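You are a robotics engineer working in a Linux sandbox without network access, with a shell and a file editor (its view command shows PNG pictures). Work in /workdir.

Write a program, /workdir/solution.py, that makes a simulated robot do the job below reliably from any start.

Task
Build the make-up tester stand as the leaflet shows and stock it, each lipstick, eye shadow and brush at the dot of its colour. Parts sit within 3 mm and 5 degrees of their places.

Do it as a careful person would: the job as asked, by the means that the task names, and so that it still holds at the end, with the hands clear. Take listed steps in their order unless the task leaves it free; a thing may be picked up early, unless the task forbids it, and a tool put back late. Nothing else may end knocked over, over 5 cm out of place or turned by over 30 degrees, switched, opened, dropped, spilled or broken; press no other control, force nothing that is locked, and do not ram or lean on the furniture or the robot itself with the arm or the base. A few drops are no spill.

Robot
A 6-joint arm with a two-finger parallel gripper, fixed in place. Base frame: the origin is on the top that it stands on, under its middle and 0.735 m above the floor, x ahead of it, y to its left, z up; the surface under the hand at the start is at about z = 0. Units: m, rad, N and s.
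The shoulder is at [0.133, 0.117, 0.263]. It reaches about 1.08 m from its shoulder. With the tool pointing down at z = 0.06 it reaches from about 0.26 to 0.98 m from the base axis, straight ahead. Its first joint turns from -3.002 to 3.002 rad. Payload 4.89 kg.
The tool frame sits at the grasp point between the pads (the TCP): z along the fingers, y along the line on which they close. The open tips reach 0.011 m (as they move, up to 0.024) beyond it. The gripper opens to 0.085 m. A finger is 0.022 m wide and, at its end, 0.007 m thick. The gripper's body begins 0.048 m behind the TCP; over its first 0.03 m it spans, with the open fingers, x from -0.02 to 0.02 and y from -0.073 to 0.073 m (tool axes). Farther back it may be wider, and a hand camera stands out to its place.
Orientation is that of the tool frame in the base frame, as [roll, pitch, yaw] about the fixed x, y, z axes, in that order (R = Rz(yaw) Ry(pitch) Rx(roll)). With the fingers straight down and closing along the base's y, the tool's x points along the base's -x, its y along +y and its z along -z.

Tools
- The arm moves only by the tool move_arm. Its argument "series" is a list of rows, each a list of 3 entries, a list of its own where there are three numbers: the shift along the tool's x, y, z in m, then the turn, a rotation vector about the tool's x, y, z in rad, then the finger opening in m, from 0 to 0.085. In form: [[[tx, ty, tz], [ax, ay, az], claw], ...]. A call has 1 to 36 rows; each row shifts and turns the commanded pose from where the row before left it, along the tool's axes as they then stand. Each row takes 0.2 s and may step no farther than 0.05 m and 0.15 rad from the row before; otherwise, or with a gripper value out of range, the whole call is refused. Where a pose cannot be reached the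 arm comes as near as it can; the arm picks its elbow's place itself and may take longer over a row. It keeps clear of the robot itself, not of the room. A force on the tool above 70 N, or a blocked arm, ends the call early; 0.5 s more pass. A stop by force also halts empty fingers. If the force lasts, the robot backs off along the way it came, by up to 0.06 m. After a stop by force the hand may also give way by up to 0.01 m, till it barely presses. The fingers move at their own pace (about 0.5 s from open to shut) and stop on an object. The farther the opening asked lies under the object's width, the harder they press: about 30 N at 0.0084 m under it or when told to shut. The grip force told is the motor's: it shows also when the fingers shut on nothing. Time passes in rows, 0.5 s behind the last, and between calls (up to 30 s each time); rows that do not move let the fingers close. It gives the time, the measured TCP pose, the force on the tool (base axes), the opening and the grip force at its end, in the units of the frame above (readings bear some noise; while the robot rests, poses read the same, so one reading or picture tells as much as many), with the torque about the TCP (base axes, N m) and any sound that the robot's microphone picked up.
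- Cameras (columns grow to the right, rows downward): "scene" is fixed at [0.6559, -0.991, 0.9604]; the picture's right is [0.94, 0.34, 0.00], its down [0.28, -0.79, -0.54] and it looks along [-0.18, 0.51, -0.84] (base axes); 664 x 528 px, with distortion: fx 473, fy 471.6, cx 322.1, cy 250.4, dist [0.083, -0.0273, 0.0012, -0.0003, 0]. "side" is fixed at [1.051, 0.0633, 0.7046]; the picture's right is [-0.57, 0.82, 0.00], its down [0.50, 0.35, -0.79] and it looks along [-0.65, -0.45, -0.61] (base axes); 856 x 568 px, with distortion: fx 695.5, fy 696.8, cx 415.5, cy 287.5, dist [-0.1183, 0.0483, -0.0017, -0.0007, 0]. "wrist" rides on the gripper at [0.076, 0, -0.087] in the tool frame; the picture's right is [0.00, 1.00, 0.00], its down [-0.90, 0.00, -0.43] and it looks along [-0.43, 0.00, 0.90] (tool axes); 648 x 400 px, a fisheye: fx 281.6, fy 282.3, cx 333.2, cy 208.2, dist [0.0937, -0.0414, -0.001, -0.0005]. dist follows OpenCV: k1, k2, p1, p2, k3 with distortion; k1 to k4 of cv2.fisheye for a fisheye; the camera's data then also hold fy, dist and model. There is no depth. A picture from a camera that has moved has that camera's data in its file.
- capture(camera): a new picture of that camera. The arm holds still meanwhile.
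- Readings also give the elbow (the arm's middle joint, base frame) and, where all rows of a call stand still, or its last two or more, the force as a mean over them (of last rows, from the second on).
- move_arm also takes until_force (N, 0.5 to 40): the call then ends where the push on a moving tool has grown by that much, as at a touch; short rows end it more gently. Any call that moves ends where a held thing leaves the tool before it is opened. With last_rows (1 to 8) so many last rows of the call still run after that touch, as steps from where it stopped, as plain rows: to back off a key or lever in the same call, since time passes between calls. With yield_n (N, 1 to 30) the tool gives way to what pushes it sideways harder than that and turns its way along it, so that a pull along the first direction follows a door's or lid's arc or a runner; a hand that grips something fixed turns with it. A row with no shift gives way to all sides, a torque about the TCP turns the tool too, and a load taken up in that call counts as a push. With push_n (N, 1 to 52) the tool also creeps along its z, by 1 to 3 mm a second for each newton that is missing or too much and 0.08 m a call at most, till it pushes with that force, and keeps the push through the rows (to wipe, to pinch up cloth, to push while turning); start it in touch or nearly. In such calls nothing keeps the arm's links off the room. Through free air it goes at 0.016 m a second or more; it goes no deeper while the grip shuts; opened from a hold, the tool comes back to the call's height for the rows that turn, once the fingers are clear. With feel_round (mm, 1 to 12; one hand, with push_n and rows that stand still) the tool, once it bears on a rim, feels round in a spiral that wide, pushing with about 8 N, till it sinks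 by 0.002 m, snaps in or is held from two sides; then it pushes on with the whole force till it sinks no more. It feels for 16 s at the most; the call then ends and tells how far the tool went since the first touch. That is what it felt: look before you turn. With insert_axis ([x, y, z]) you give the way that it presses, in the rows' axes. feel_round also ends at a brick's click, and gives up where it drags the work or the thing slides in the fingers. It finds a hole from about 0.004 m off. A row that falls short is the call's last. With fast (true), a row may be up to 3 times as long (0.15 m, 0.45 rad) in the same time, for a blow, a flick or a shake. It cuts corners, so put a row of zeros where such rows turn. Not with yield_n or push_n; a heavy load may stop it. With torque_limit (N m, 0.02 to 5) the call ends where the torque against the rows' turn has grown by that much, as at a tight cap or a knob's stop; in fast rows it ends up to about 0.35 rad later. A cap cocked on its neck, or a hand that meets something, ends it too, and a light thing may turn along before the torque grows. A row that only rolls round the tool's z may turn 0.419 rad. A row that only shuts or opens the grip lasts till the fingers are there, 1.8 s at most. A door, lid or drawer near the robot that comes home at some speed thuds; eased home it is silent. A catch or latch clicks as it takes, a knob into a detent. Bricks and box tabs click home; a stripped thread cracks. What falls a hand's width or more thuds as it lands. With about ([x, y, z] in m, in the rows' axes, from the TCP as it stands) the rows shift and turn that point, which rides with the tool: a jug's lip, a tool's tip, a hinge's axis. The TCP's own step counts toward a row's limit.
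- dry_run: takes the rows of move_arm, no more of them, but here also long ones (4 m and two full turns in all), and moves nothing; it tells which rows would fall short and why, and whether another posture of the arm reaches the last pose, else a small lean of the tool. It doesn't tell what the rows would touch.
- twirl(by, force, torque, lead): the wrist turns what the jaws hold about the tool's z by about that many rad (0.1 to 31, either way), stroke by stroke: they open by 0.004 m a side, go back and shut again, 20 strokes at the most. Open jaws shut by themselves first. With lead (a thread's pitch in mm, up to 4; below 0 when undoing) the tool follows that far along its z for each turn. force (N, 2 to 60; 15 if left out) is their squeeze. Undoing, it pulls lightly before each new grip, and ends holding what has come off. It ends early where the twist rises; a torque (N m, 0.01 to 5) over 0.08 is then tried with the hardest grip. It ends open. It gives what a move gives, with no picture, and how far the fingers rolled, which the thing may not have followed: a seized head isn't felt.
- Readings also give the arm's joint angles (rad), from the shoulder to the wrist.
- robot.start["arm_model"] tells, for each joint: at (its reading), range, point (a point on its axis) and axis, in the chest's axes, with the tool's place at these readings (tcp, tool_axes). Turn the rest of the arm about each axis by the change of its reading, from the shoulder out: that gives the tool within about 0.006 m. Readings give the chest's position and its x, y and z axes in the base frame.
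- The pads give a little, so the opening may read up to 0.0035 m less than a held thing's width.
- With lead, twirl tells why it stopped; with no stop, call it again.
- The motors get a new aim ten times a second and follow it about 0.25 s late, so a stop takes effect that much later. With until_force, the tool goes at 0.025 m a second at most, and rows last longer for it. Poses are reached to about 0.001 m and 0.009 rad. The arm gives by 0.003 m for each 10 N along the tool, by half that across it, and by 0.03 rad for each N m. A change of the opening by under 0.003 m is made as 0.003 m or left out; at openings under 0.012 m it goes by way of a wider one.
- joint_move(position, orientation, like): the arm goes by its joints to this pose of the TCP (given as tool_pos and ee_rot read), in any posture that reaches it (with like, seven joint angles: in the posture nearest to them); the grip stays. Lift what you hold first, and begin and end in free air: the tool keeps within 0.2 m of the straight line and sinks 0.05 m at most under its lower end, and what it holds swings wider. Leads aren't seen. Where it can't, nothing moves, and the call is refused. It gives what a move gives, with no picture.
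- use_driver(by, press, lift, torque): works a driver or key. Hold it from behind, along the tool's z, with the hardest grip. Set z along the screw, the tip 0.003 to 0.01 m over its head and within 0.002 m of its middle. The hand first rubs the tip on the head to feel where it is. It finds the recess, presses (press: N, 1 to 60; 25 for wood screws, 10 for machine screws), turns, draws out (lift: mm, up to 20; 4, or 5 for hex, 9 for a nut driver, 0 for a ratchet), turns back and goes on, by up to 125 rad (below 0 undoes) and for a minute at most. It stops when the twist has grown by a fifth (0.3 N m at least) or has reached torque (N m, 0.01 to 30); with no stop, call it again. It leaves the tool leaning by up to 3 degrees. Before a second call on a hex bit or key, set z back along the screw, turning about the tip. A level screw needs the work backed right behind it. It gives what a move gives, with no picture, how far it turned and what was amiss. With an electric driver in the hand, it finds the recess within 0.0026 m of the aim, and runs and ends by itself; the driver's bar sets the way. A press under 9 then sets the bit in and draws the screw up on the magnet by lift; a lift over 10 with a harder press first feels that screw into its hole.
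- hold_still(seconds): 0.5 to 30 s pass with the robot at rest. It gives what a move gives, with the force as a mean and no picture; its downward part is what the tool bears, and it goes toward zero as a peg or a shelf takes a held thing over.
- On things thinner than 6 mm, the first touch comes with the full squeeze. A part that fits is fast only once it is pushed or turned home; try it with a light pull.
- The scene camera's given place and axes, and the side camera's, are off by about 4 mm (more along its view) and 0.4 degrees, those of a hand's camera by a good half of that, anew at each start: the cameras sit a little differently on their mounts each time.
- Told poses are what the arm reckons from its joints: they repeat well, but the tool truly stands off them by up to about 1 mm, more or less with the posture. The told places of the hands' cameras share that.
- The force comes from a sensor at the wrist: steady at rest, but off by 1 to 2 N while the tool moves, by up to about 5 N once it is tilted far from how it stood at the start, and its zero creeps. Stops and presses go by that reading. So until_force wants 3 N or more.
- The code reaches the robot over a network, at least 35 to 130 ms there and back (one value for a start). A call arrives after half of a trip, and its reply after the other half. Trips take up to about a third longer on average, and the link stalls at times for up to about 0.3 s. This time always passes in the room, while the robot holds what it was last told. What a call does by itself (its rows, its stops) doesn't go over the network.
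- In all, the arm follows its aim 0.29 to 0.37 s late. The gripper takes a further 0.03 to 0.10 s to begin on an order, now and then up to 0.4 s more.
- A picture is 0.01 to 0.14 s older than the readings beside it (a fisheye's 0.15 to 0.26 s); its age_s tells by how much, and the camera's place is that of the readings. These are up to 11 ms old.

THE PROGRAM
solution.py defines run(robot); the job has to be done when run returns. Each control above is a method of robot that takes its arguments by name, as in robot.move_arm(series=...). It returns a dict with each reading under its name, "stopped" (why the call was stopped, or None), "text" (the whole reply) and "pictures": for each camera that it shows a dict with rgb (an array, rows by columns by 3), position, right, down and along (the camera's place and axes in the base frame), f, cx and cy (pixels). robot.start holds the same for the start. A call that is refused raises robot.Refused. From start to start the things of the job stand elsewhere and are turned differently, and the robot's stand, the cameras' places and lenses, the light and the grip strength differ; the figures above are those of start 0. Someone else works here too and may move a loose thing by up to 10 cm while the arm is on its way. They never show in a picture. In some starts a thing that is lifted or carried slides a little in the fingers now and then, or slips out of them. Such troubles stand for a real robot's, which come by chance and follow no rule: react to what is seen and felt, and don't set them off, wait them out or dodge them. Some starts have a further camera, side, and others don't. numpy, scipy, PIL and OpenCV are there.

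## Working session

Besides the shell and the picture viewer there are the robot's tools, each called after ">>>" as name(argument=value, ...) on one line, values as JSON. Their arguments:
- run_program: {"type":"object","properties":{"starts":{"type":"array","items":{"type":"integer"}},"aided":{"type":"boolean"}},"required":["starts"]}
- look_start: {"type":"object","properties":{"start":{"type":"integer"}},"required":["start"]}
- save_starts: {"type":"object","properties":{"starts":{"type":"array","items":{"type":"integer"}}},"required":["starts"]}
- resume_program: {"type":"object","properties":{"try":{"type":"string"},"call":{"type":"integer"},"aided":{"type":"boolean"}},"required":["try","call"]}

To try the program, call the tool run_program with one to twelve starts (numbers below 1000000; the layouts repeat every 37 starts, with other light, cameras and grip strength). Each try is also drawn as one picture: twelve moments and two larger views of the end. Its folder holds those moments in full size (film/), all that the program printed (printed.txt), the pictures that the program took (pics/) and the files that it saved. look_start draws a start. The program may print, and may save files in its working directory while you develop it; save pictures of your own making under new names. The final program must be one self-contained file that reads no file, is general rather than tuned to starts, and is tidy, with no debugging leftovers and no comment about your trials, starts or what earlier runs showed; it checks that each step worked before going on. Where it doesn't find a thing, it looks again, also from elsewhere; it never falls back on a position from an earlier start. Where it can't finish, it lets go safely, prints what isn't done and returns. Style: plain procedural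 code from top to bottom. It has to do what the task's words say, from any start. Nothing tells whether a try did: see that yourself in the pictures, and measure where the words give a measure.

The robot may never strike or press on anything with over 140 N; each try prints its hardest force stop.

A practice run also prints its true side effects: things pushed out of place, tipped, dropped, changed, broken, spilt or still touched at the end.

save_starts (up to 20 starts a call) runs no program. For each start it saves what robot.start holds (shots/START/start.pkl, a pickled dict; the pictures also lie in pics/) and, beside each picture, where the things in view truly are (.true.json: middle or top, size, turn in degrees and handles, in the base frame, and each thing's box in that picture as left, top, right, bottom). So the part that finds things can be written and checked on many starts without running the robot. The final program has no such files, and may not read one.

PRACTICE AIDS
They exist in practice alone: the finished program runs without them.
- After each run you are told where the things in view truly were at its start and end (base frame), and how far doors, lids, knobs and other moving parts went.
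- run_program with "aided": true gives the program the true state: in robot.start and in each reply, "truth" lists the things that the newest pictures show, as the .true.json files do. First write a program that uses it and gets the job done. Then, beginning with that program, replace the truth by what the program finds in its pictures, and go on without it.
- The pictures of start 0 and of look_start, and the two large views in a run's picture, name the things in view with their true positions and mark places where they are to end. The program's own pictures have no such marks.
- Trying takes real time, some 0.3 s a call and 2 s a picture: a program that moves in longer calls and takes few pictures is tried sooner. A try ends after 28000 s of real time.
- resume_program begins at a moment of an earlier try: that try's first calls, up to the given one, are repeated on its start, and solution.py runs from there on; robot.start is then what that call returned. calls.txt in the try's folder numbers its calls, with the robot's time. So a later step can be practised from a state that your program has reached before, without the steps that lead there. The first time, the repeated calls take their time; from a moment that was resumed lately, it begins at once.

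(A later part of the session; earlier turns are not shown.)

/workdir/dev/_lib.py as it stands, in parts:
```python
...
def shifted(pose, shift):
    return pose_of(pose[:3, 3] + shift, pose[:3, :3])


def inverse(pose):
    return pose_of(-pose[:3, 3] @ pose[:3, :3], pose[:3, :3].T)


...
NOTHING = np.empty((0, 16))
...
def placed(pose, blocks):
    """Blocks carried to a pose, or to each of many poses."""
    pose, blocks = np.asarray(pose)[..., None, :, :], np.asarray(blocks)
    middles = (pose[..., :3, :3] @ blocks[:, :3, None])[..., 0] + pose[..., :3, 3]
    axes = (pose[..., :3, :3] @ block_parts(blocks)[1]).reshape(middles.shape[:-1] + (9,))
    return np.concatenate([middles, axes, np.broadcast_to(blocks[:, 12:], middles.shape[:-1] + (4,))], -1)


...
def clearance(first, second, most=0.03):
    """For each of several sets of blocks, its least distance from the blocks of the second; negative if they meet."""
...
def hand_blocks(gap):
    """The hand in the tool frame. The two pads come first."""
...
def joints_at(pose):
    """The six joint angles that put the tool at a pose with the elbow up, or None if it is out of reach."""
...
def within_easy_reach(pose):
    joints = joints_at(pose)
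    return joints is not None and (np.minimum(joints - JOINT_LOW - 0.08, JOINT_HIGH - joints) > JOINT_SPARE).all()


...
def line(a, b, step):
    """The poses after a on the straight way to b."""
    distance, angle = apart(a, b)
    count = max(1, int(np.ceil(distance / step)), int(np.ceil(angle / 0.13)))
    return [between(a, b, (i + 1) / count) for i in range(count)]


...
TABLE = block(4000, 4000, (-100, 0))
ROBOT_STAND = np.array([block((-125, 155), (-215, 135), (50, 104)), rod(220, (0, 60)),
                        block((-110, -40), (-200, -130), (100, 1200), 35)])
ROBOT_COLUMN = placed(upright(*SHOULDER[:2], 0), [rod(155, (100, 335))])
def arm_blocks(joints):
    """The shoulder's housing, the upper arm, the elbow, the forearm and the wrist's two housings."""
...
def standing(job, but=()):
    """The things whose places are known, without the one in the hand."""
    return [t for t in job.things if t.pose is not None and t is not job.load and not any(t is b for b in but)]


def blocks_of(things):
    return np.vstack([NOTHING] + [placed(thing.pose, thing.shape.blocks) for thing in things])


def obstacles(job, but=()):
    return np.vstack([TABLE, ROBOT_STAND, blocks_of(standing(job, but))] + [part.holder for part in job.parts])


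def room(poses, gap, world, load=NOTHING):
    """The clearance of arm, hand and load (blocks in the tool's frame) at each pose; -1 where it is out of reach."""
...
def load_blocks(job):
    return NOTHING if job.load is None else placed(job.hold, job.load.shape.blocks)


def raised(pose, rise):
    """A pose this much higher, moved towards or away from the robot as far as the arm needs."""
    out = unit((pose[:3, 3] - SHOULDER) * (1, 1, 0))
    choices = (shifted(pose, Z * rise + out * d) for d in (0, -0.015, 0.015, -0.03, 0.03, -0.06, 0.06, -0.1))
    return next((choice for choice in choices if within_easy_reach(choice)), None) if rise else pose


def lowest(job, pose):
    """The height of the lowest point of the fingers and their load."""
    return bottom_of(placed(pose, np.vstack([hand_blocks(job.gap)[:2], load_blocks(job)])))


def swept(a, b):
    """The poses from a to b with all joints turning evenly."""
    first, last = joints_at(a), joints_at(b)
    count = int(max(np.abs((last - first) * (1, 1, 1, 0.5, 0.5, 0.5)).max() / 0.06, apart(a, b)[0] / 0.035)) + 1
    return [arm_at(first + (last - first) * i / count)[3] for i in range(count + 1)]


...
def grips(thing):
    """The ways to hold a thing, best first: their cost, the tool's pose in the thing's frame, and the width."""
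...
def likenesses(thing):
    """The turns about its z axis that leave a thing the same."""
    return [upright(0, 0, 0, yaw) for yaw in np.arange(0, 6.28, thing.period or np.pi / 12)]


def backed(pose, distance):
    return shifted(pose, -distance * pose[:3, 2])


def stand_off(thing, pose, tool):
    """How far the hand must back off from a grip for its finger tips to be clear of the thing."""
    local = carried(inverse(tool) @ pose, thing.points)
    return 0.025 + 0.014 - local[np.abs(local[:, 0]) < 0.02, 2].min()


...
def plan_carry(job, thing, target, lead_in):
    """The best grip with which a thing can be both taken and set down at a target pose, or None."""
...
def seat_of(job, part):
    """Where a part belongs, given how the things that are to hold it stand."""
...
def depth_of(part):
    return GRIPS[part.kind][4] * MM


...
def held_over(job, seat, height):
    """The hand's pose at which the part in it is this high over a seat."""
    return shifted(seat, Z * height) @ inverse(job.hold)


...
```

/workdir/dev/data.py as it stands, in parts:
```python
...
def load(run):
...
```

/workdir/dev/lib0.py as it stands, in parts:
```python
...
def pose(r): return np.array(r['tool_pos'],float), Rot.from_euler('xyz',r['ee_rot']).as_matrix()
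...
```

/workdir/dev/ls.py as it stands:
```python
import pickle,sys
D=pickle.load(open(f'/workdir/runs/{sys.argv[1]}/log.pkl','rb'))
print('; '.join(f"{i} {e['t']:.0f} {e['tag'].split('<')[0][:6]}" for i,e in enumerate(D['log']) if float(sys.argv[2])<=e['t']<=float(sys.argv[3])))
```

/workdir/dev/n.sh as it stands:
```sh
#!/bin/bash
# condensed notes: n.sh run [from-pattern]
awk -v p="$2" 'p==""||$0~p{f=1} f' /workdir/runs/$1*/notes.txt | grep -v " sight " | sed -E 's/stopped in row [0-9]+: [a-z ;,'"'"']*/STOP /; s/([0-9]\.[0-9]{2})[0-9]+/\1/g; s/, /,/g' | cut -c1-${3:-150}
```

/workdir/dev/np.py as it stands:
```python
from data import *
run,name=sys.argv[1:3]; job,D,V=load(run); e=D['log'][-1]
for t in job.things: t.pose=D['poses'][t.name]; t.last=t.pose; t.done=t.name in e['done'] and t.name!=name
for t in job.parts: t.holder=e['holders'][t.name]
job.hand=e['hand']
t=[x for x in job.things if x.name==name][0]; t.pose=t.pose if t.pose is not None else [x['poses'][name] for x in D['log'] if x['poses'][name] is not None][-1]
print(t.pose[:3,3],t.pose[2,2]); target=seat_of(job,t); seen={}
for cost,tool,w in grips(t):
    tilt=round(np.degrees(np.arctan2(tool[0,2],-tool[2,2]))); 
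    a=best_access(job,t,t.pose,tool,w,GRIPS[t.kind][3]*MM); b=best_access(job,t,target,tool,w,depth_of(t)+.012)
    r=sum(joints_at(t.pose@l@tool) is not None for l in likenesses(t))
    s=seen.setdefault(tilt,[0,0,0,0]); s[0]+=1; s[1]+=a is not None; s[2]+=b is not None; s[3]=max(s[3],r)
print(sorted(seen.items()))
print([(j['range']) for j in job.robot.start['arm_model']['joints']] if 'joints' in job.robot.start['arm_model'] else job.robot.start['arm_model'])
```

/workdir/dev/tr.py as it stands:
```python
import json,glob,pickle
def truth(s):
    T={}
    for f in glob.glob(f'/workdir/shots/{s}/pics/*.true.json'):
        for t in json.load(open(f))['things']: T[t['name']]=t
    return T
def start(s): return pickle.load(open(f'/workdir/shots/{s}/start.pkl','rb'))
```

```bash
cd /workdir/dev; python3 np.py 013_start43 mirror | head -2; ls ../runs/013_start1; ./n.sh 013_start1 "===== pink" 120 | head -16; grep "sight pink" ../runs/013_start1/notes.txt | sed -E 's/([0-9]\.[0-9]{3})[0-9]+/\1/g' | awk '$NF>0.3' | head -5; python3 -c "
from tr import *
m=start(0)['arm_model']; print(str(m)[:900])"
```

```text
[ 0.23354396 -0.14800885  0.00351109] 0.9995681354846628
[(-90, [6, 0, 0, 2]), (-75, [6, 0, 0, 2]), (-60, [8, 0, 0, 2]), (-45, [16, 0, 5, 2]), (-30, [18, 0, 5, 2]), (-15, [18, 0, 0, 2]), (0, [18, 0, 0, 0]), (15, [18, 0, 0, 2]), (30, [18, 0, 5, 2]), (45, [16, 0, 5, 2]), (60, [8, 0, 0, 2]), (75, [6, 0, 0, 1]), (90, [6, 0, 0, 0])]
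calls.txt
film
film.png
log.pkl
notes.txt
pics
printed.txt
solution.py
 158.7 ===== pink lipstick
 166.0 confirm pink lipstick [0.50,-1.32,0.00] 0.62 0.75 0.75
 171.7 confirm pink lipstick [-0.61,0.98,-0.0] 0.47 0.59 0.59
 171.7 confirm pink lipstick [1.17,-1.19,0.42] 0.52 0.68 0.68
 171.7 plan pink lipstick 3.42 60.0 [-21.99,0.0,44.69] 0.03 at [149.16,-137.62,9.17] [0.99,0.03]
 178.5 grip None [-0.17,0.28,-0.08] 0.01 25.5 [1.7,0.2,-1.0]
 180.4 lifted 0.01 -1.3
 185.4 touch 4 True [0.90,0.74,0.43] [1.0,0.4,-1.4] [-0.03,0.21,0.05]
 194.4 confirm pink lipstick [-1.16,0.36,0.00] 0.48 0.69 0.69
 200.0 confirm pink lipstick [-0.16,-0.99,0.00] 0.30 0.64 0.64
 200.0 confirm pink lipstick [1.13,0.30,0.94] 0.40 0.73 0.73
 200.0 plan pink lipstick 3.39 60.0 [-21.99,0.0,44.69] 0.03 at [149.37,-137.19,9.21] [0.99,0.02]
 206.8 grip None [0.16,-0.22,-0.15] 0.01 24.8 [0.9,0.8,-1.0]
 208.8 lifted 0.01 -0.8
 213.7 touch 4 True [0.39,0.73,0.05] [1.7,0.0,-1.4] [0.01,0.27,0.03]
 222.8 confirm pink lipstick [-0.64,0.14,0.0] 0.71 0.71 0.71
  65.7 sight pink lipstick [0.307, -0.254, 0.040] 1.0 0.191 0.041 0.697 0.697
  65.7 sight pink lipstick [0.264, -0.245, 0.040] 1.0 0.184 0.077 0.660 0.660
  80.8 sight pink lipstick [0.184, -0.135, 0.008] -0.001 0.480 0.260 0.665 0.649
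  80.8 sight pink lipstick [0.179, -0.135, 0.009] 0.001 0.391 0.204 0.345 0.337
  80.8 sight pink lipstick [0.204, -0.135, 0.009] 0.002 0.369 0.135 0.366 0.366
{'at': [-0.56112, -0.12636, 0.0, 2.13558, 2.0094, 1.57062, -0.5613], 'range': [[-2.96706, 2.96706], [-1.65806, 1.95477], [0.0, 0.0], [0.03491, 2.86234], [-1.15192, 4.76475], [-2.96706, 2.96706], [-3.05433, 3.05433]], 'point': [[0.06, 0.0, 0.0], [0.1334, 0.1168, 0.0], [0.1334, 0.1168, 0.0], [0.0184, 0.0344, 0.4216], [0.3188, -0.1544, 0.2552], [0.3864, -0.0469, 0.2552], [0.4711, -0.1001, 0.1552]], 'axis': [[0.0, 0.0, 1.0], [0.5322, 0.8466, 0.0], [0.0, 0.0, 0.0], [0.5322, 0.8466, 0.0], [-0.5322, -0.8466, 0.0], [-0.8466, 0.5322, -0.0002], [0.0003, 0.0001, -1.0]], 'slides': [False, False, False, False, False, False, False], 'tcp': [0.4712, -0.1001, 0.0132], 'tool_axes': [[-1.0, -0.0002, -0.0003], [-0.0002, 1.0, 0.0001], [0.0003, 0.0001, -1.0]]}
```

```bash
cd /workdir/dev; cat > why.py <<'E'
from data import *
def why(job,pose,gap,but=(),load=NOTHING):
    j=joints_at(pose)
    if j is None: return 'unreach'
    hands=placed([pose],np.vstack([hand_blocks(gap),load])); arms=arm_blocks(j)[None]; ends=np.concatenate([hands,arms[:,5:]],1)
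    d={'easy':-1 if not within_easy_reach(pose) else 1,'self':clearance(ends,arms[:,:2],.04)[0]-.01,'col':clearance(ends,ROBOT_COLUMN)[0]}
    for n,b in [('table',TABLE[None]),('stand',ROBOT_STAND)]+[(t.name,blocks_of([t])) for t in standing(job,but)]+[('H'+t.name,t.holder) for t in job.parts if len(t.holder)]:
        d['h-'+n]=clearance(hands,b)[0]; d['a-'+n]=clearance(arms,b,.04)[0]-.01
    return {k:round(v*1000,1) for k,v in d.items() if v<.003}
def state(run,name,i=-1):
    job,D,V=load(run); e=D['log'][i]
    for t in job.things: t.pose=e['poses'][t.name]; t.last=t.pose; t.done=t.name in e['done'] and t.name!=name
    for t in job.parts: t.holder=e['holders'][t.name]
    job.hand=e['hand']; t=[x for x in job.things if x.name==name][0]
    if t.pose is None: t.pose=[x['poses'][name] for x in D['log'] if x['poses'][name] is not None][-1]
    return job,t
if __name__=='__main__':
    job,t=state(sys.argv[1],sys.argv[2],int(sys.argv[3])); seen=set()
    for cost,tool,w in grips(t):
        tilt=round(np.degrees(np.arctan2(tool[0,2],-tool[2,2])))
        if tilt in seen or not 0<=tilt<=45: continue
        seen.add(tilt)
        for nm,p in(('take',t.pose),('put',seat_of(job,t))): print(tilt,nm,[why(job,p@l@tool,w+.006,[t]) for l in likenesses(t)])
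E
python3 ls.py 013_start43 800 812;  python3 why.py 013_start43 mirror 108
```

```text
103 802 put_in; 104 805 side_v; 105 810 view_f
0 take ['unreach', 'unreach']
0 put [{}, {}]
15 take ['unreach', 'unreach']
15 put [{}, {}]
30 take [{'easy': -1000, 'self': np.float64(-6.3)}, {'easy': -1000, 'self': np.float64(-2.2), 'h-bronzer brush': np.float64(-1.1)}]
30 put [{}, {}]
45 take [{'easy': -1000, 'h-stand': np.float64(2.6), 'a-stand': np.float64(-42.1)}, {'h-bronzer brush': np.float64(-2.7)}]
45 put [{}, {}]
```

```bash
cd /workdir/dev; cat > w2.py <<'E'
from why import *
def dbg(job,start,goal):
    world,load=obstacles(job),load_blocks(job)
    print('ends',why(job,start,job.gap,load=load),why(job,goal,job.gap,load=load),joints_at(start).round(2),joints_at(goal).round(2))
    for h in (.12,.16,.22,.3):
        a,b=(raised(p,max(0,h-lowest(job,p))) for p in(start,goal))
        if a is None or b is None: print(h,a is None,b is None); continue
        for nm,way in(('across',swept(a,b)),('up',line(start,a,.012)),('down',line(goal,b,.012))):
            f=room(way,job.gap,world,load); i=f.argmin()
            if f[i]<.006: print(h,nm,i,len(way),round(f[i]*1000,1),why(job,way[i],job.gap,load=load))
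job,t=state('013_start52','eye brush',[i for i,e in enumerate(load('013_start52')[1]['log']) if e['t']>779][0])
p=plan_carry(job,t,seat_of(job,t),depth_of(t)); job.gap=p.opening; print(p.cost)
dbg(job,job.hand,backed(t.pose@p.tool,stand_off(t,np.eye(4),p.tool)))
job,t=state('013_start1','pink lipstick',[i for i,e in enumerate(load('013_start1')[1]['log']) if e['t']>171][0])
p=plan_carry(job,t,seat_of(job,t),depth_of(t)); job.gap=.009; job.load=t; job.hold=inverse(p.tool)
dbg(job,shifted(t.pose@p.tool,Z*.018),held_over(job,seat_of(job,t)@p.spin,.03))
E
python3 w2.py
```

```text
0.3149145329801992
ends {} {} [-1.88 -0.71  2.69  1.99  1.56  1.52] [-1.64 -0.15  2.53  2.39  1.56  1.77]
0.12 across 4 11 -2.2 {'a-stand': np.float64(-2.2)}
0.16 across 4 10 -1.4 {'a-stand': np.float64(-1.4)}
0.22 across 3 9 -1.5 {'a-stand': np.float64(-1.5)}
0.3 across 3 8 -1.8 {'a-stand': np.float64(-1.8)}
ends {} {} [-0.96  0.24  2.76  2.69  2.01  2.21] [-1.35  0.72  1.64  1.46  0.93  0.45]
0.12 up 2 9 -6.8 {'h-stand': np.float64(-6.8)}
0.16 up 1 12 -6.8 {'h-stand': np.float64(-6.8)}
0.22 up 1 17 -6.8 {'h-stand': np.float64(-6.8)}
0.3 up 1 24 -6.8 {'h-stand': np.float64(-6.8)}
```

```bash
cd /workdir; ls; ls src dev runs; wc -l src/*.py
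```

```text
dev
pics
runs
shots
solution.py
src
start0
v
dev:
_lib.py
ba.py
ba0.pkl
bias.py
br.py
build.sh
cam.py
cb.py
cf.py
col.py
data.py
dbg.py
dims.py
dims2.py
edit.py
exp1.py
exp2.py
exp3.py
exp4.py
exp_common.py
fake.py
foot.py
hdr.py
hh.py
hooks.py
hv.py
leaf.pkl
leaf.py
lf.py
lib0.py
ls.py
mont.py
n.sh
np.py
plate.py
post.py
ps.py
py.py
sg.py
show.py
t1.py
t10.py
t11.py
t12.py
t2.py
t3.py
t4.py
t5.py
t6.py
t7.py
t8.py
t9.py
tr.py
w2.py
why.py
x0.pkl

runs:
003_start0
004_start0
005_start33
006_start33
007_start15
007_start33
007_start4
008_start0
008_start1
008_start12
008_start15
008_start17
008_start24
008_start3
008_start33
008_start4
008_start5
008_start7
008_start9
009_start7
010_start0
010_start12
010_start7
011_start0
011_start7
012_start1
012_start14
012_start15
012_start16
012_start17
012_start2
012_start3
012_start4
012_start5
012_start6
012_start8
012_start9
013_start1
013_start39
013_start41
013_start42
013_start43
013_start46
013_start50
013_start51
013_start52
013_start53

src:
a_head.py
b_blocks.py
b_shapes.py
c_things.py
d_camera.py
e_arm.py
f_find.py
g_plan.py
h_look.py
i_grip.py
j_work.py
k_leaflet.py
y_start.py
z_run.py
   79 src/a_head.py
  101 src/b_blocks.py
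  152 src/b_shapes.py
   89 src/c_things.py
  216 src/d_camera.py
   96 src/e_arm.py
  147 src/f_find.py
  164 src/g_plan.py
  248 src/h_look.py
   89 src/i_grip.py
  274 src/j_work.py
   75 src/k_leaflet.py
   12 src/y_start.py
   49 src/z_run.py
 1791 total
```

```bash
cd /workdir; cat src/a_head.py src/b_blocks.py src/b_shapes.py src/c_things.py
```

```text
"""Build the make-up tester stand and stock it.

The steps follow the leaflet: riser, lipsticks, eye shadows, posts, mirror, header, brushes.
Every part is found in the hand camera's pictures, looked at again just before it is gripped,
measured in the fingers, felt into its seat and then looked at once more.

Lengths are in metres, except in the tables of shapes, which are in millimetres.
A pose is a 4 x 4 matrix in the robot's base frame. A part's origin is the middle of its foot.
"""
from itertools import islice, permutations, product
from types import SimpleNamespace

import cv2
import numpy as np
from scipy.optimize import least_squares, linear_sum_assignment
from scipy.spatial.transform import Rotation

MM = 0.001
X, Y, Z = np.eye(3)


# ------------------------------------------------------------------ geometry

def turn(vector):
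    return cv2.Rodrigues(np.array(vector, float))[0]


def turn_of(matrix):
    return Rotation.from_matrix(matrix).as_rotvec()


def pose_of(position=(0, 0, 0), axes=np.eye(3)):
    pose = np.eye(4)
    pose[:3, :3] = axes
    pose[:3, 3] = position
    return pose


def upright(x, y, z, yaw=0.0):
    return pose_of((x, y, z), turn(Z * yaw))


def shifted(pose, shift):
    return pose_of(pose[:3, 3] + shift, pose[:3, :3])


def inverse(pose):
    return pose_of(-pose[:3, 3] @ pose[:3, :3], pose[:3, :3].T)


def carried(pose, points):
    return np.asarray(points) @ pose[:3, :3].T + pose[:3, 3]


def yaw_of(pose):
    return np.arctan2(pose[1, 0], pose[0, 0])


def length(vectors):
    return np.linalg.norm(vectors, axis=-1)


def unit(vectors):
    return vectors / np.maximum(length(vectors), 1e-12)[..., None]


def wrapped(angle, period=2 * np.pi):
    return (angle + period / 2) % period - period / 2


def angle_between(a, b):
    return np.arccos(np.clip(unit(a) @ unit(b), -1, 1))


def circle(count):
    """Unit vectors all round the z axis."""
    angles = (np.arange(count) + 0.5) * 2 * np.pi / count
    return np.stack([np.cos(angles), np.sin(angles), 0 * angles], 1)

# ------------------------------------------------------------------ blocks
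# A block is [middle, nine numbers of its axes, half sizes, radius of the edges along its z].

NOTHING = np.empty((0, 16))


def block(x, y, z, radius=0.0):
    """A block from its spans in millimetres; a single number stands for a span about zero."""
    spans = np.array([(-s / 2, s / 2) if np.isscalar(s) else sorted(s) for s in (x, y, z)], float) * MM
    return np.r_[spans.mean(1), np.eye(3).ravel(), np.ptp(spans, axis=1) / 2, radius * MM]


def rod(width, z):
    return block(width, width, z, width / 2)


def block_parts(blocks):
    """Middle, axes, the half sizes without the rounding, and the radius."""
    axes = blocks[..., 3:12].reshape(blocks.shape[:-1] + (3, 3))
    return blocks[..., :3], axes, blocks[..., 12:15] - blocks[..., 15:] * (1, 1, 0), blocks[..., 15:]


def placed(pose, blocks):
    """Blocks carried to a pose, or to each of many poses."""
    pose, blocks = np.asarray(pose)[..., None, :, :], np.asarray(blocks)
    middles = (pose[..., :3, :3] @ blocks[:, :3, None])[..., 0] + pose[..., :3, 3]
    axes = (pose[..., :3, :3] @ block_parts(blocks)[1]).reshape(middles.shape[:-1] + (9,))
    return np.concatenate([middles, axes, np.broadcast_to(blocks[:, 12:], middles.shape[:-1] + (4,))], -1)


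def extent(blocks, ways):
    """How far blocks reach out from their middles in some directions."""
    _, axes, core, radius = block_parts(blocks)
    local = np.abs(ways @ axes)
    return (local * core[..., None, :]).sum(-1) + radius * np.hypot(local[..., 0], local[..., 1])


def bottom_of(blocks):
    return (blocks[:, 2] - extent(blocks, Z[None])[:, 0]).min()


def nearest_in(blocks, points):
    middle, axes, core, radius = block_parts(blocks)
    local = ((points - middle)[..., None, :] @ axes)[..., 0, :]
    inside = np.clip(local, -core, core)
    over = (local - inside) * (1, 1, 0)
    return middle + (axes @ (inside + unit(over) * np.minimum(length(over)[..., None], radius))[..., None])[..., 0]


def block_points(blocks, step):
    """Points all over the faces of some blocks."""
    points = []
    for b in blocks:
        spans = [np.linspace(-h, h, int(np.ceil(2 * h / step)) + 1) for h in b[12:15]]
        grid = np.stack(np.meshgrid(*spans), -1).reshape(-1, 3)
        grid = grid[(np.abs(grid) > b[12:15] - 1e-9).any(1)]
        points.append(nearest_in(b, b[:3] + grid @ block_parts(b)[1].T))
    return np.vstack(points)


def clearance(first, second, most=0.03):
    """For each of several sets of blocks, its least distance from the blocks of the second; negative if they meet."""
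    apart_boxes = (np.abs(first[..., :, None, :3] - second[..., None, :, :3])
                   - extent(first, np.eye(3))[..., :, None, :] - extent(second, np.eye(3))[..., None, :, :])
    which, i, j = np.nonzero(apart_boxes.max(-1) < most)
    a, b = first[which, i], second[j] if second.ndim == 2 else second[which, j]
    sides_a, sides_b = (block_parts(s)[1].swapaxes(1, 2) for s in (a, b))
    ways, on_a = [sides_a, sides_b, np.cross(sides_a[:, :, None], sides_b[:, None]).reshape(-1, 9, 3)], a[:, :3]
    for _ in range(3):
        on_b = nearest_in(b, on_a)
        on_a = nearest_in(a, on_b)
        ways.append((on_a - on_b)[:, None])
    ways = np.concatenate(ways, 1)
    ways = np.where(length(ways)[..., None] > 1e-6, unit(ways), Z)
    gaps = np.abs(np.einsum("pwi,pi->pw", ways, a[:, :3] - b[:, :3])) - extent(a, ways) - extent(b, ways)
    least = np.full(len(first), most)
    np.minimum.at(least, which, gaps.max(1, initial=-1))
    return least


def hidden_by(blocks, points, eye, grow=0.0):
    """Which points lie in or behind some blocks as seen from the eye."""
    blocks, hidden, ways = np.reshape(blocks, (-1, 16)), np.zeros(len(points), bool), eye - points
    share = np.clip(((blocks[:, :3] - eye) @ -ways.T) / (ways ** 2).sum(1), 0, 1)
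    miss = ((blocks[:, :3] - eye) ** 2).sum(1)[:, None] + share * (share * (ways ** 2).sum(1)
                                                                   + 2 * (blocks[:, :3] - eye) @ ways.T)
    i, j = np.nonzero(miss < (length(blocks[:, 12:15])[:, None] + 0.002) ** 2)
    middle, axes, core, _ = block_parts(blocks[i])
    start, way = (((v[:, None] @ axes)[:, 0]) for v in (points[j] - middle, ways[j]))
    way[np.abs(way) < 1e-9] = 1e-9
    half = blocks[i, 12:15] + grow
    enter, leave = np.sort([(-half - start) / way, (half - start) / way], 0)
    flat = (way[:, :2] ** 2).sum(1)
    near = -(start * way)[:, :2].sum(1) / flat
    chord = np.sqrt(np.maximum(near ** 2 - ((start[:, :2] ** 2).sum(1) - half[:, 0] ** 2) / flat, 0))
    is_round = core[:, :2].max(1) < 1e-9
    enter[is_round, :2], leave[is_round, :2] = (near - chord)[is_round, None], (near + chord)[is_round, None]
    hidden[j[np.maximum(enter.max(1), 0) < np.minimum(leave.min(1), 1)]] = True
    return hidden



# ------------------------------------------------------------------ shapes
# An edge point is [place, direction, normal of one face, normal of the other face].

def line_edge(a, b, face, other, step=3.0):
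    a, b = np.array(a, float), np.array(b, float)
    count = max(2, int(length(b - a) / step))
    share = (np.arange(count)[:, None] + 0.75) / (count + 0.5)
    return np.hstack([(a + share * (b - a)) * MM, np.tile(np.r_[unit(b - a), face, other], (count, 1))])


def ring_edge(x, y, z, radius, face=Z, outward=False, count=20):
    out = circle(count)
    faces = np.tile(face, (count, 1)) * 1.0
    return np.hstack([(out * radius + (x, y, z)) * MM, np.cross(Z, out), faces, out if outward else faces])


def rim_edge(corners, z, step=3.0):
    """The outline of a figure on a face that looks up."""
    pairs = zip(corners, corners[1:] + corners[:1])
    return np.vstack([line_edge((*a, z), (*b, z), Z, Z, step) for a, b in pairs])


def rectangle(x, y, long, wide):
    return [(x + i * long / 2, y + j * wide / 2) for i, j in ((-1, -1), (1, -1), (1, 1), (-1, 1))]


def box_edges(long, wide, high, step=4.0):
    half, middle, edges = np.array([long, wide, high]) / 2, Z * high / 2, []
    for along, first, second in ((X, Y, Z), (Y, Z, X), (Z, X, Y)):
        reach = along * (half - 1.0)
        for i in (-1, 1):
            for j in (-1, 1):
                at = middle + (i * first + j * second) * half
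                edges.append(line_edge(at - reach, at + reach, i * first, j * second,
                                       min(step, length(reach) / 4)))
    return np.vstack(edges)


def shape_of(blocks, edges, profile=(), balls=(), opaque=None):
    """A round thing's profile holds stretches of (height, radius), its balls are (height, radius, half length).

    The opaque blocks hide the shape's own edges.
    """
    return SimpleNamespace(blocks=np.array(blocks), edges=np.vstack(edges), profile=profile, balls=np.array(balls) * MM,
                           opaque=np.array(blocks if opaque is None else opaque))


# The base, seen from its front: x to the right, y to the back.
BASE_TOP = 22.5
WELL_FLOOR = 16.5
ROW_X = -22.0
RISER_HOLES = [-82.5 + 33 * i for i in range(6)]
WELLS = [(-102.0 + 51 * i, -56.0) for i in range(5)]
LIPSTICK_DOTS = [(ROW_X + x, -19.0) for x in RISER_HOLES]
POST_HOLES = [(ROW_X - 82, 63.0), (ROW_X + 82, 63.0)]
BRUSH_HOLES = [(110.0, -10.0), (110.0, 26.0), (110.0, 62.0)]
BRUSH_DOTS = [(125.5, y) for _, y in BRUSH_HOLES]


def base_shape():
    edges = [ring_edge(x, y, BASE_TOP, 6.1) for x, y in LIPSTICK_DOTS]
    edges += [ring_edge(x, y, WELL_FLOOR, 7.8) for x, y in WELLS[:4]]
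    edges += [ring_edge(x, y, BASE_TOP, 4.8) for x, y in BRUSH_DOTS]
    edges += [ring_edge(x, y, BASE_TOP, 5.4) for x, y in BRUSH_HOLES]
    edges += [rim_edge(rectangle(x, y, 18.2, 14), BASE_TOP, 2.0) for x, y in POST_HOLES]
    return shape_of([block(270, 164, (0, BASE_TOP), 10)], edges, opaque=NOTHING)


def riser_shape():
    edges = [ring_edge(x, 0, 27.5, 9.5, count=24) for x in RISER_HOLES] + [box_edges(200, 30, 27.2)]
    return shape_of([block(200, 30, (0, 28))], edges)


def lipstick_shape():
    edges = [ring_edge(0, 0, 0, 8.7, -Z, True), ring_edge(0, 0, 40.3, 8.7, Z, True),
             ring_edge(0, 0, 40.3, 7.2, 0 * Z, True), ring_edge(0, 0, 52.4, 7.2, Z, True),
             ring_edge(0, 0, 52.4, 5.8, 0 * Z, True)]
    profile = [[(1, 8.7), (39, 8.7)], [(41, 7.2), (52, 7.2)], [(53, 5.8), (61, 5.8)]]
    case = [rod(18, (0, 40)), rod(14.6, (40, 52.5))]
    return shape_of(case + [rod(12, (52.5, 68)), rod(7, (68, 72))], edges, profile, [(61.5, 5.8, 10.1)],
                    case + [rod(12, (52.5, 65))])


def shadow_shape():
    edges = [ring_edge(0, 0, 0, 18, -Z, True, 36), ring_edge(0, 0, 17.2, 18, Z, True, 48),
             ring_edge(0, 0, 17.6, 15.2, count=48)]
    return shape_of([rod(36, (0, 18))], edges, [[(1, 18), (16.5, 18)]])


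def post_shape():
    side = [(9, -6.8), (9, -2.8), (4, -2.8), (4, 2.8), (9, 2.8), (9, 6.8)]
    edges = [rim_edge(side + [(-x, -y) for x, y in side], 134.7, 1.0)]
    for i, j in product((-1, 1), (-1, 1)):
        edges += [line_edge((9 * i, 6.8 * j, 2), (9 * i, 6.8 * j, 132), X * i, Y * j, 4.0),
                  line_edge((9 * i, 2.8 * j, 0), (9 * i, 6.8 * j, 0), -Z, X * i, 1.0),
                  line_edge((0, 6.8 * j, 0), (9 * i, 6.8 * j, 0), -Z, Y * j, 2.0)]
    return shape_of([block(18, 14, (0, 135))], edges)


def mirror_shape():
    return shape_of([block(154, 4, (0, 103))], [box_edges(154, 3.6, 103)])


def header_shape():
    return shape_of([block(200, 23, (0, 31))], [box_edges(200, 23, 30.8)])


def brush_shape(ferrule, head, half, tall):
    """A handle, a ferrule that widens to this width, and a head of this width and half length."""
    edges = [ring_edge(0, 0, 0, 5.1, -Z, True, 16), ring_edge(0, 0, 81.2, 5.1, 0 * Z, True, 16),
             ring_edge(0, 0, 101.5, ferrule / 2, 0 * Z, True, 16)]
    profile = [[(1, 5.1), (80, 5.1)], [(82, 5.1), (100.5, ferrule / 2)],
               [(102.5, ferrule / 2 + 0.2), (tall - half - 3, 0.465 * head)]]
    stem = [rod(10.3, (0, 84)), rod(ferrule, (84, 102))]
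    return shape_of(stem + [rod(0.75 * head, (102, tall)), rod(head, (107, tall - 6))], edges, profile,
                    [(tall - half, head / 2, half)], stem + [rod(0.8 * head, (tall - 1.6 * half, tall - 0.4 * half))])


HOLDERS = {"post": [block(28, 28, (-4, 21))], "brush": [rod(34, (-4, 21))], "mirror": [block(110, 20, (-4, 18))]}


def tip_reach(gap):
    """How far the finger tips stand out beyond the TCP at this opening."""
    return 0.011 + np.sqrt(0.0575 ** 2 - (gap / 2 - 0.0055) ** 2) - 0.044


def hand_blocks(gap):
    """The hand in the tool frame. The two pads come first."""
    side, tip = gap / 2 / MM, tip_reach(gap) / MM
    knuckle = 64 + 0.25 * side
    blocks = [block(22, (s * side, s * (side + 7.5)), (tip - 37.5, tip)) for s in (-1, 1)]
    for s in (-1, 1):
        blocks += [block(15, (s * (side + 5), s * (side + 13)), (tip - 38, tip - 16)),
                   block(27, (s * (side + 1), s * (side + 31)), (tip - 56, tip - 37)),
                   block(38, (s * (0.5 * side + 6), s * (0.5 * (side + 31 + knuckle))), (tip - 72, tip - 50))]
    return np.array(blocks + [block(40, 2 * knuckle, (-98, -58)), block(40, 56, (-60, -48)), rod(82, (-298, -86)),
                              block((36, 98), 30, (-127, -84)), block((-60, -36), 38, (-127, -80))])


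# The leaflet's frame lies in its sheet: x along the lower edge, z up the sheet, y to its back.
LEAFLET_LEAN = pose_of(axes=turn(-X * np.radians(30)))


def leaflet_shape():
    def frame(x0, x1, z0, z1):
        corners = [(x0, 0, z0), (x1, 0, z0), (x1, 0, z1), (x0, 0, z1)]
        return [line_edge(a, b, -Y, -Y, 6.0) for a, b in zip(corners, corners[1:] + corners[:1])]

    edges = frame(-210, 210, 3, 303) + frame(45, 159, 14, 80) + frame(51, 134, 67, 77) + frame(51, 134, 45, 58)
    foot = placed(inverse(LEAFLET_LEAN), [block(422, (2, 200), (0, 4))])
    return shape_of([block(422, (0, 4), (0, 305)), foot[0]], edges, opaque=NOTHING)


# ------------------------------------------------------------------ the things of the job

LIPSTICK_COLOURS = {"beige": [(222, 178, 128), (242, 196, 168)], "pink": [(234, 144, 148), (244, 168, 180)],
                    "orange": [(236, 136, 88), (250, 162, 140)], "red": [(202, 62, 45), (238, 80, 78)],
                    "purple": [(140, 84, 112), (195, 90, 164)], "brown": [(122, 90, 60), (172, 108, 80)]}
SHADOW_COLOURS = {"blue": (150, 186, 246), "teal": (125, 243, 238), "green": (190, 243, 140),
                  "yellow": (248, 228, 178), "grey": (243, 236, 232)}
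BRUSH_COLOURS = {"eye": (64, 106, 160), "blush": (214, 134, 150), "bronzer": (40, 33, 29)}
BRUSH_SIZES = {"eye": (10, 10.4, 6.4, 114.5), "blush": (12.4, 17.6, 10, 125), "bronzer": (14.4, 24.6, 14, 134)}
HOLE, GOLD, HAIR = (11, 5, 4), (140, 98, 43), (148, 110, 85)
SALMON, PAPER = (240, 182, 168), (240, 234, 218)
DARK_LINE = None


def spots(colour, width, points):
    """Points of a thing that show a colour, in patches of about this width."""
    return SimpleNamespace(colour=colour, width=width * MM, points=np.array(points, float).reshape(-1, 3) * MM)


def on_axis(*heights):
    return [(0, 0, z) for z in heights]


def resting(shape, axes):
    """The pose in which a shape lies on the ground at the origin when it is turned like this."""
    return pose_of(-Z * bottom_of(placed(pose_of(axes=axes), shape.blocks)), axes)


def make_thing(name, kind, shape, looks, period, falls=(), seat=None):
    """The period is the turn about its z axis that leaves the thing the same; 0 for a round thing."""
    return SimpleNamespace(name=name, kind=kind, shape=shape, looks=looks, period=period, seat=seat,
                           rests=[np.eye(4)] + [resting(shape, axes) for axes in falls],
                           points=block_points(shape.blocks, 0.007), pose=None, last=None, holder=NOTHING,
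                           shades=None, done=False)


def make_leaflet():
    discs = [(80, 115, 175), (60, 155, 140), (110, 155, 60), (222, 182, 62)]
    looks = [spots(c, 15, (59 + 21.5 * i, 0, 24)) for i, c in enumerate(discs)]
    looks += [spots((218, 145, 112), 12, [(x, 0, 72) for x in (58, 80, 105, 128)]),
              spots((85, 70, 55), 14, [(-70, 0, 237), (-40, 0, 231), (55, 0, 51), (130, 0, 51)]),
              spots((125, 122, 112), 25, [(x, 0, 286) for x in range(-185, 135, 40)]),
              spots(PAPER, 200, [(x, 0, z) for x in (-180, -20, 20, 185) for z in (25, 70)]
                    + [(x, 0, 300) for x in (-190, -100, 0, 100, 190)])]
    leaflet = make_thing("leaflet", "leaflet", leaflet_shape(), looks, 2 * np.pi)
    leaflet.rests = [LEAFLET_LEAN]
    return leaflet


def make_base():
    wells = [(135, 175, 235), (110, 228, 222), (178, 225, 125), (244, 215, 150)]
    dots = [(240, 205, 175), (246, 175, 185), (248, 165, 120), (240, 115, 110), (180, 115, 175), (175, 130, 105)]
    looks = [spots(c, 15, (*at, WELL_FLOOR)) for c, at in zip(wells, WELLS)]
    looks += [spots(c, 12, (*at, BASE_TOP)) for c, at in zip(dots, LIPSTICK_DOTS)]
    looks += [spots((125, 118, 105), 14, [(*at, BASE_TOP) for at in POST_HOLES + BRUSH_HOLES]),
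              spots(PAPER, 200, [(x, y, BASE_TOP) for x in (-128, 90) for y in (-30, 40, 74)])]
    return make_thing("base", "base", base_shape(), looks, 2 * np.pi)


def make_parts():
    """The parts in the leaflet's order, each with its seat in the base's frame."""
    def seat(at, height):
        return upright(at[0] * MM, at[1] * MM, height * MM)

    side, face = turn(Y * np.pi / 2), turn(X * np.pi / 2)
    looks = [spots(HOLE, 19, [(x + dx, 0, 26) for x in np.roll(RISER_HOLES, 3) for dx in (0, -3, 3)])]
    parts = [make_thing("riser", "riser", riser_shape(), looks, np.pi, [face], seat((ROW_X, 8), 16.8))]
    for (name, (case, stick)), x in zip(LIPSTICK_COLOURS.items(), RISER_HOLES):
        looks = [spots(case, 17, on_axis(20, 5, 12, 28, 35)), spots(stick, 12, on_axis(56, 60, 64, 69))]
        parts.append(make_thing(name + " lipstick", "lipstick", lipstick_shape(), looks, 0, [side],
                                seat((ROW_X + x, 8), 30)))
    for (name, colour), at in zip(SHADOW_COLOURS.items(), WELLS):
        looks = [spots(colour, 30, np.vstack([np.zeros(3), circle(6) * 11]) + Z * 18),
                 spots(DARK_LINE, 4, circle(12) * 16.7 + Z * 16)]
        parts.append(make_thing(name + " eye shadow", "shadow", shadow_shape(), looks, 0, seat=seat(at, 17)))
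    for name, at in zip(("left post", "right post"), POST_HOLES):
        looks = [spots(GOLD, 18, on_axis(80, 32, 45, 60, 95, 110, 122, 130))]
        parts.append(make_thing(name, "post", post_shape(), looks, np.pi, [side, face], seat(at, 4.8)))
    parts.append(make_thing("mirror", "mirror", mirror_shape(), [], np.pi, seat=seat((ROW_X, 63), BASE_TOP)))
    looks = [spots(SALMON, 22, [(0, 0, 16)] + [(x, y, z) for x in (-93, -60, -25, 25, 60, 93)
                                               for y, z in ((-7, 10), (7, 10), (0, 25))])]
    parts.append(make_thing("header", "header", header_shape(), looks, np.pi, [face], seat((ROW_X, 63), 128)))
    for (name, colour), at in zip(BRUSH_COLOURS.items(), BRUSH_HOLES):
        _, head, _, tall = size = BRUSH_SIZES[name]
        looks = [spots(colour, 11, on_axis(55, 30, 42, 66, 76)), spots(HAIR, head, on_axis(106, tall - 7))]
        parts.append(make_thing(name + " brush", "brush", brush_shape(*size), looks, 0, [side], seat(at, 5)))
    return parts
```

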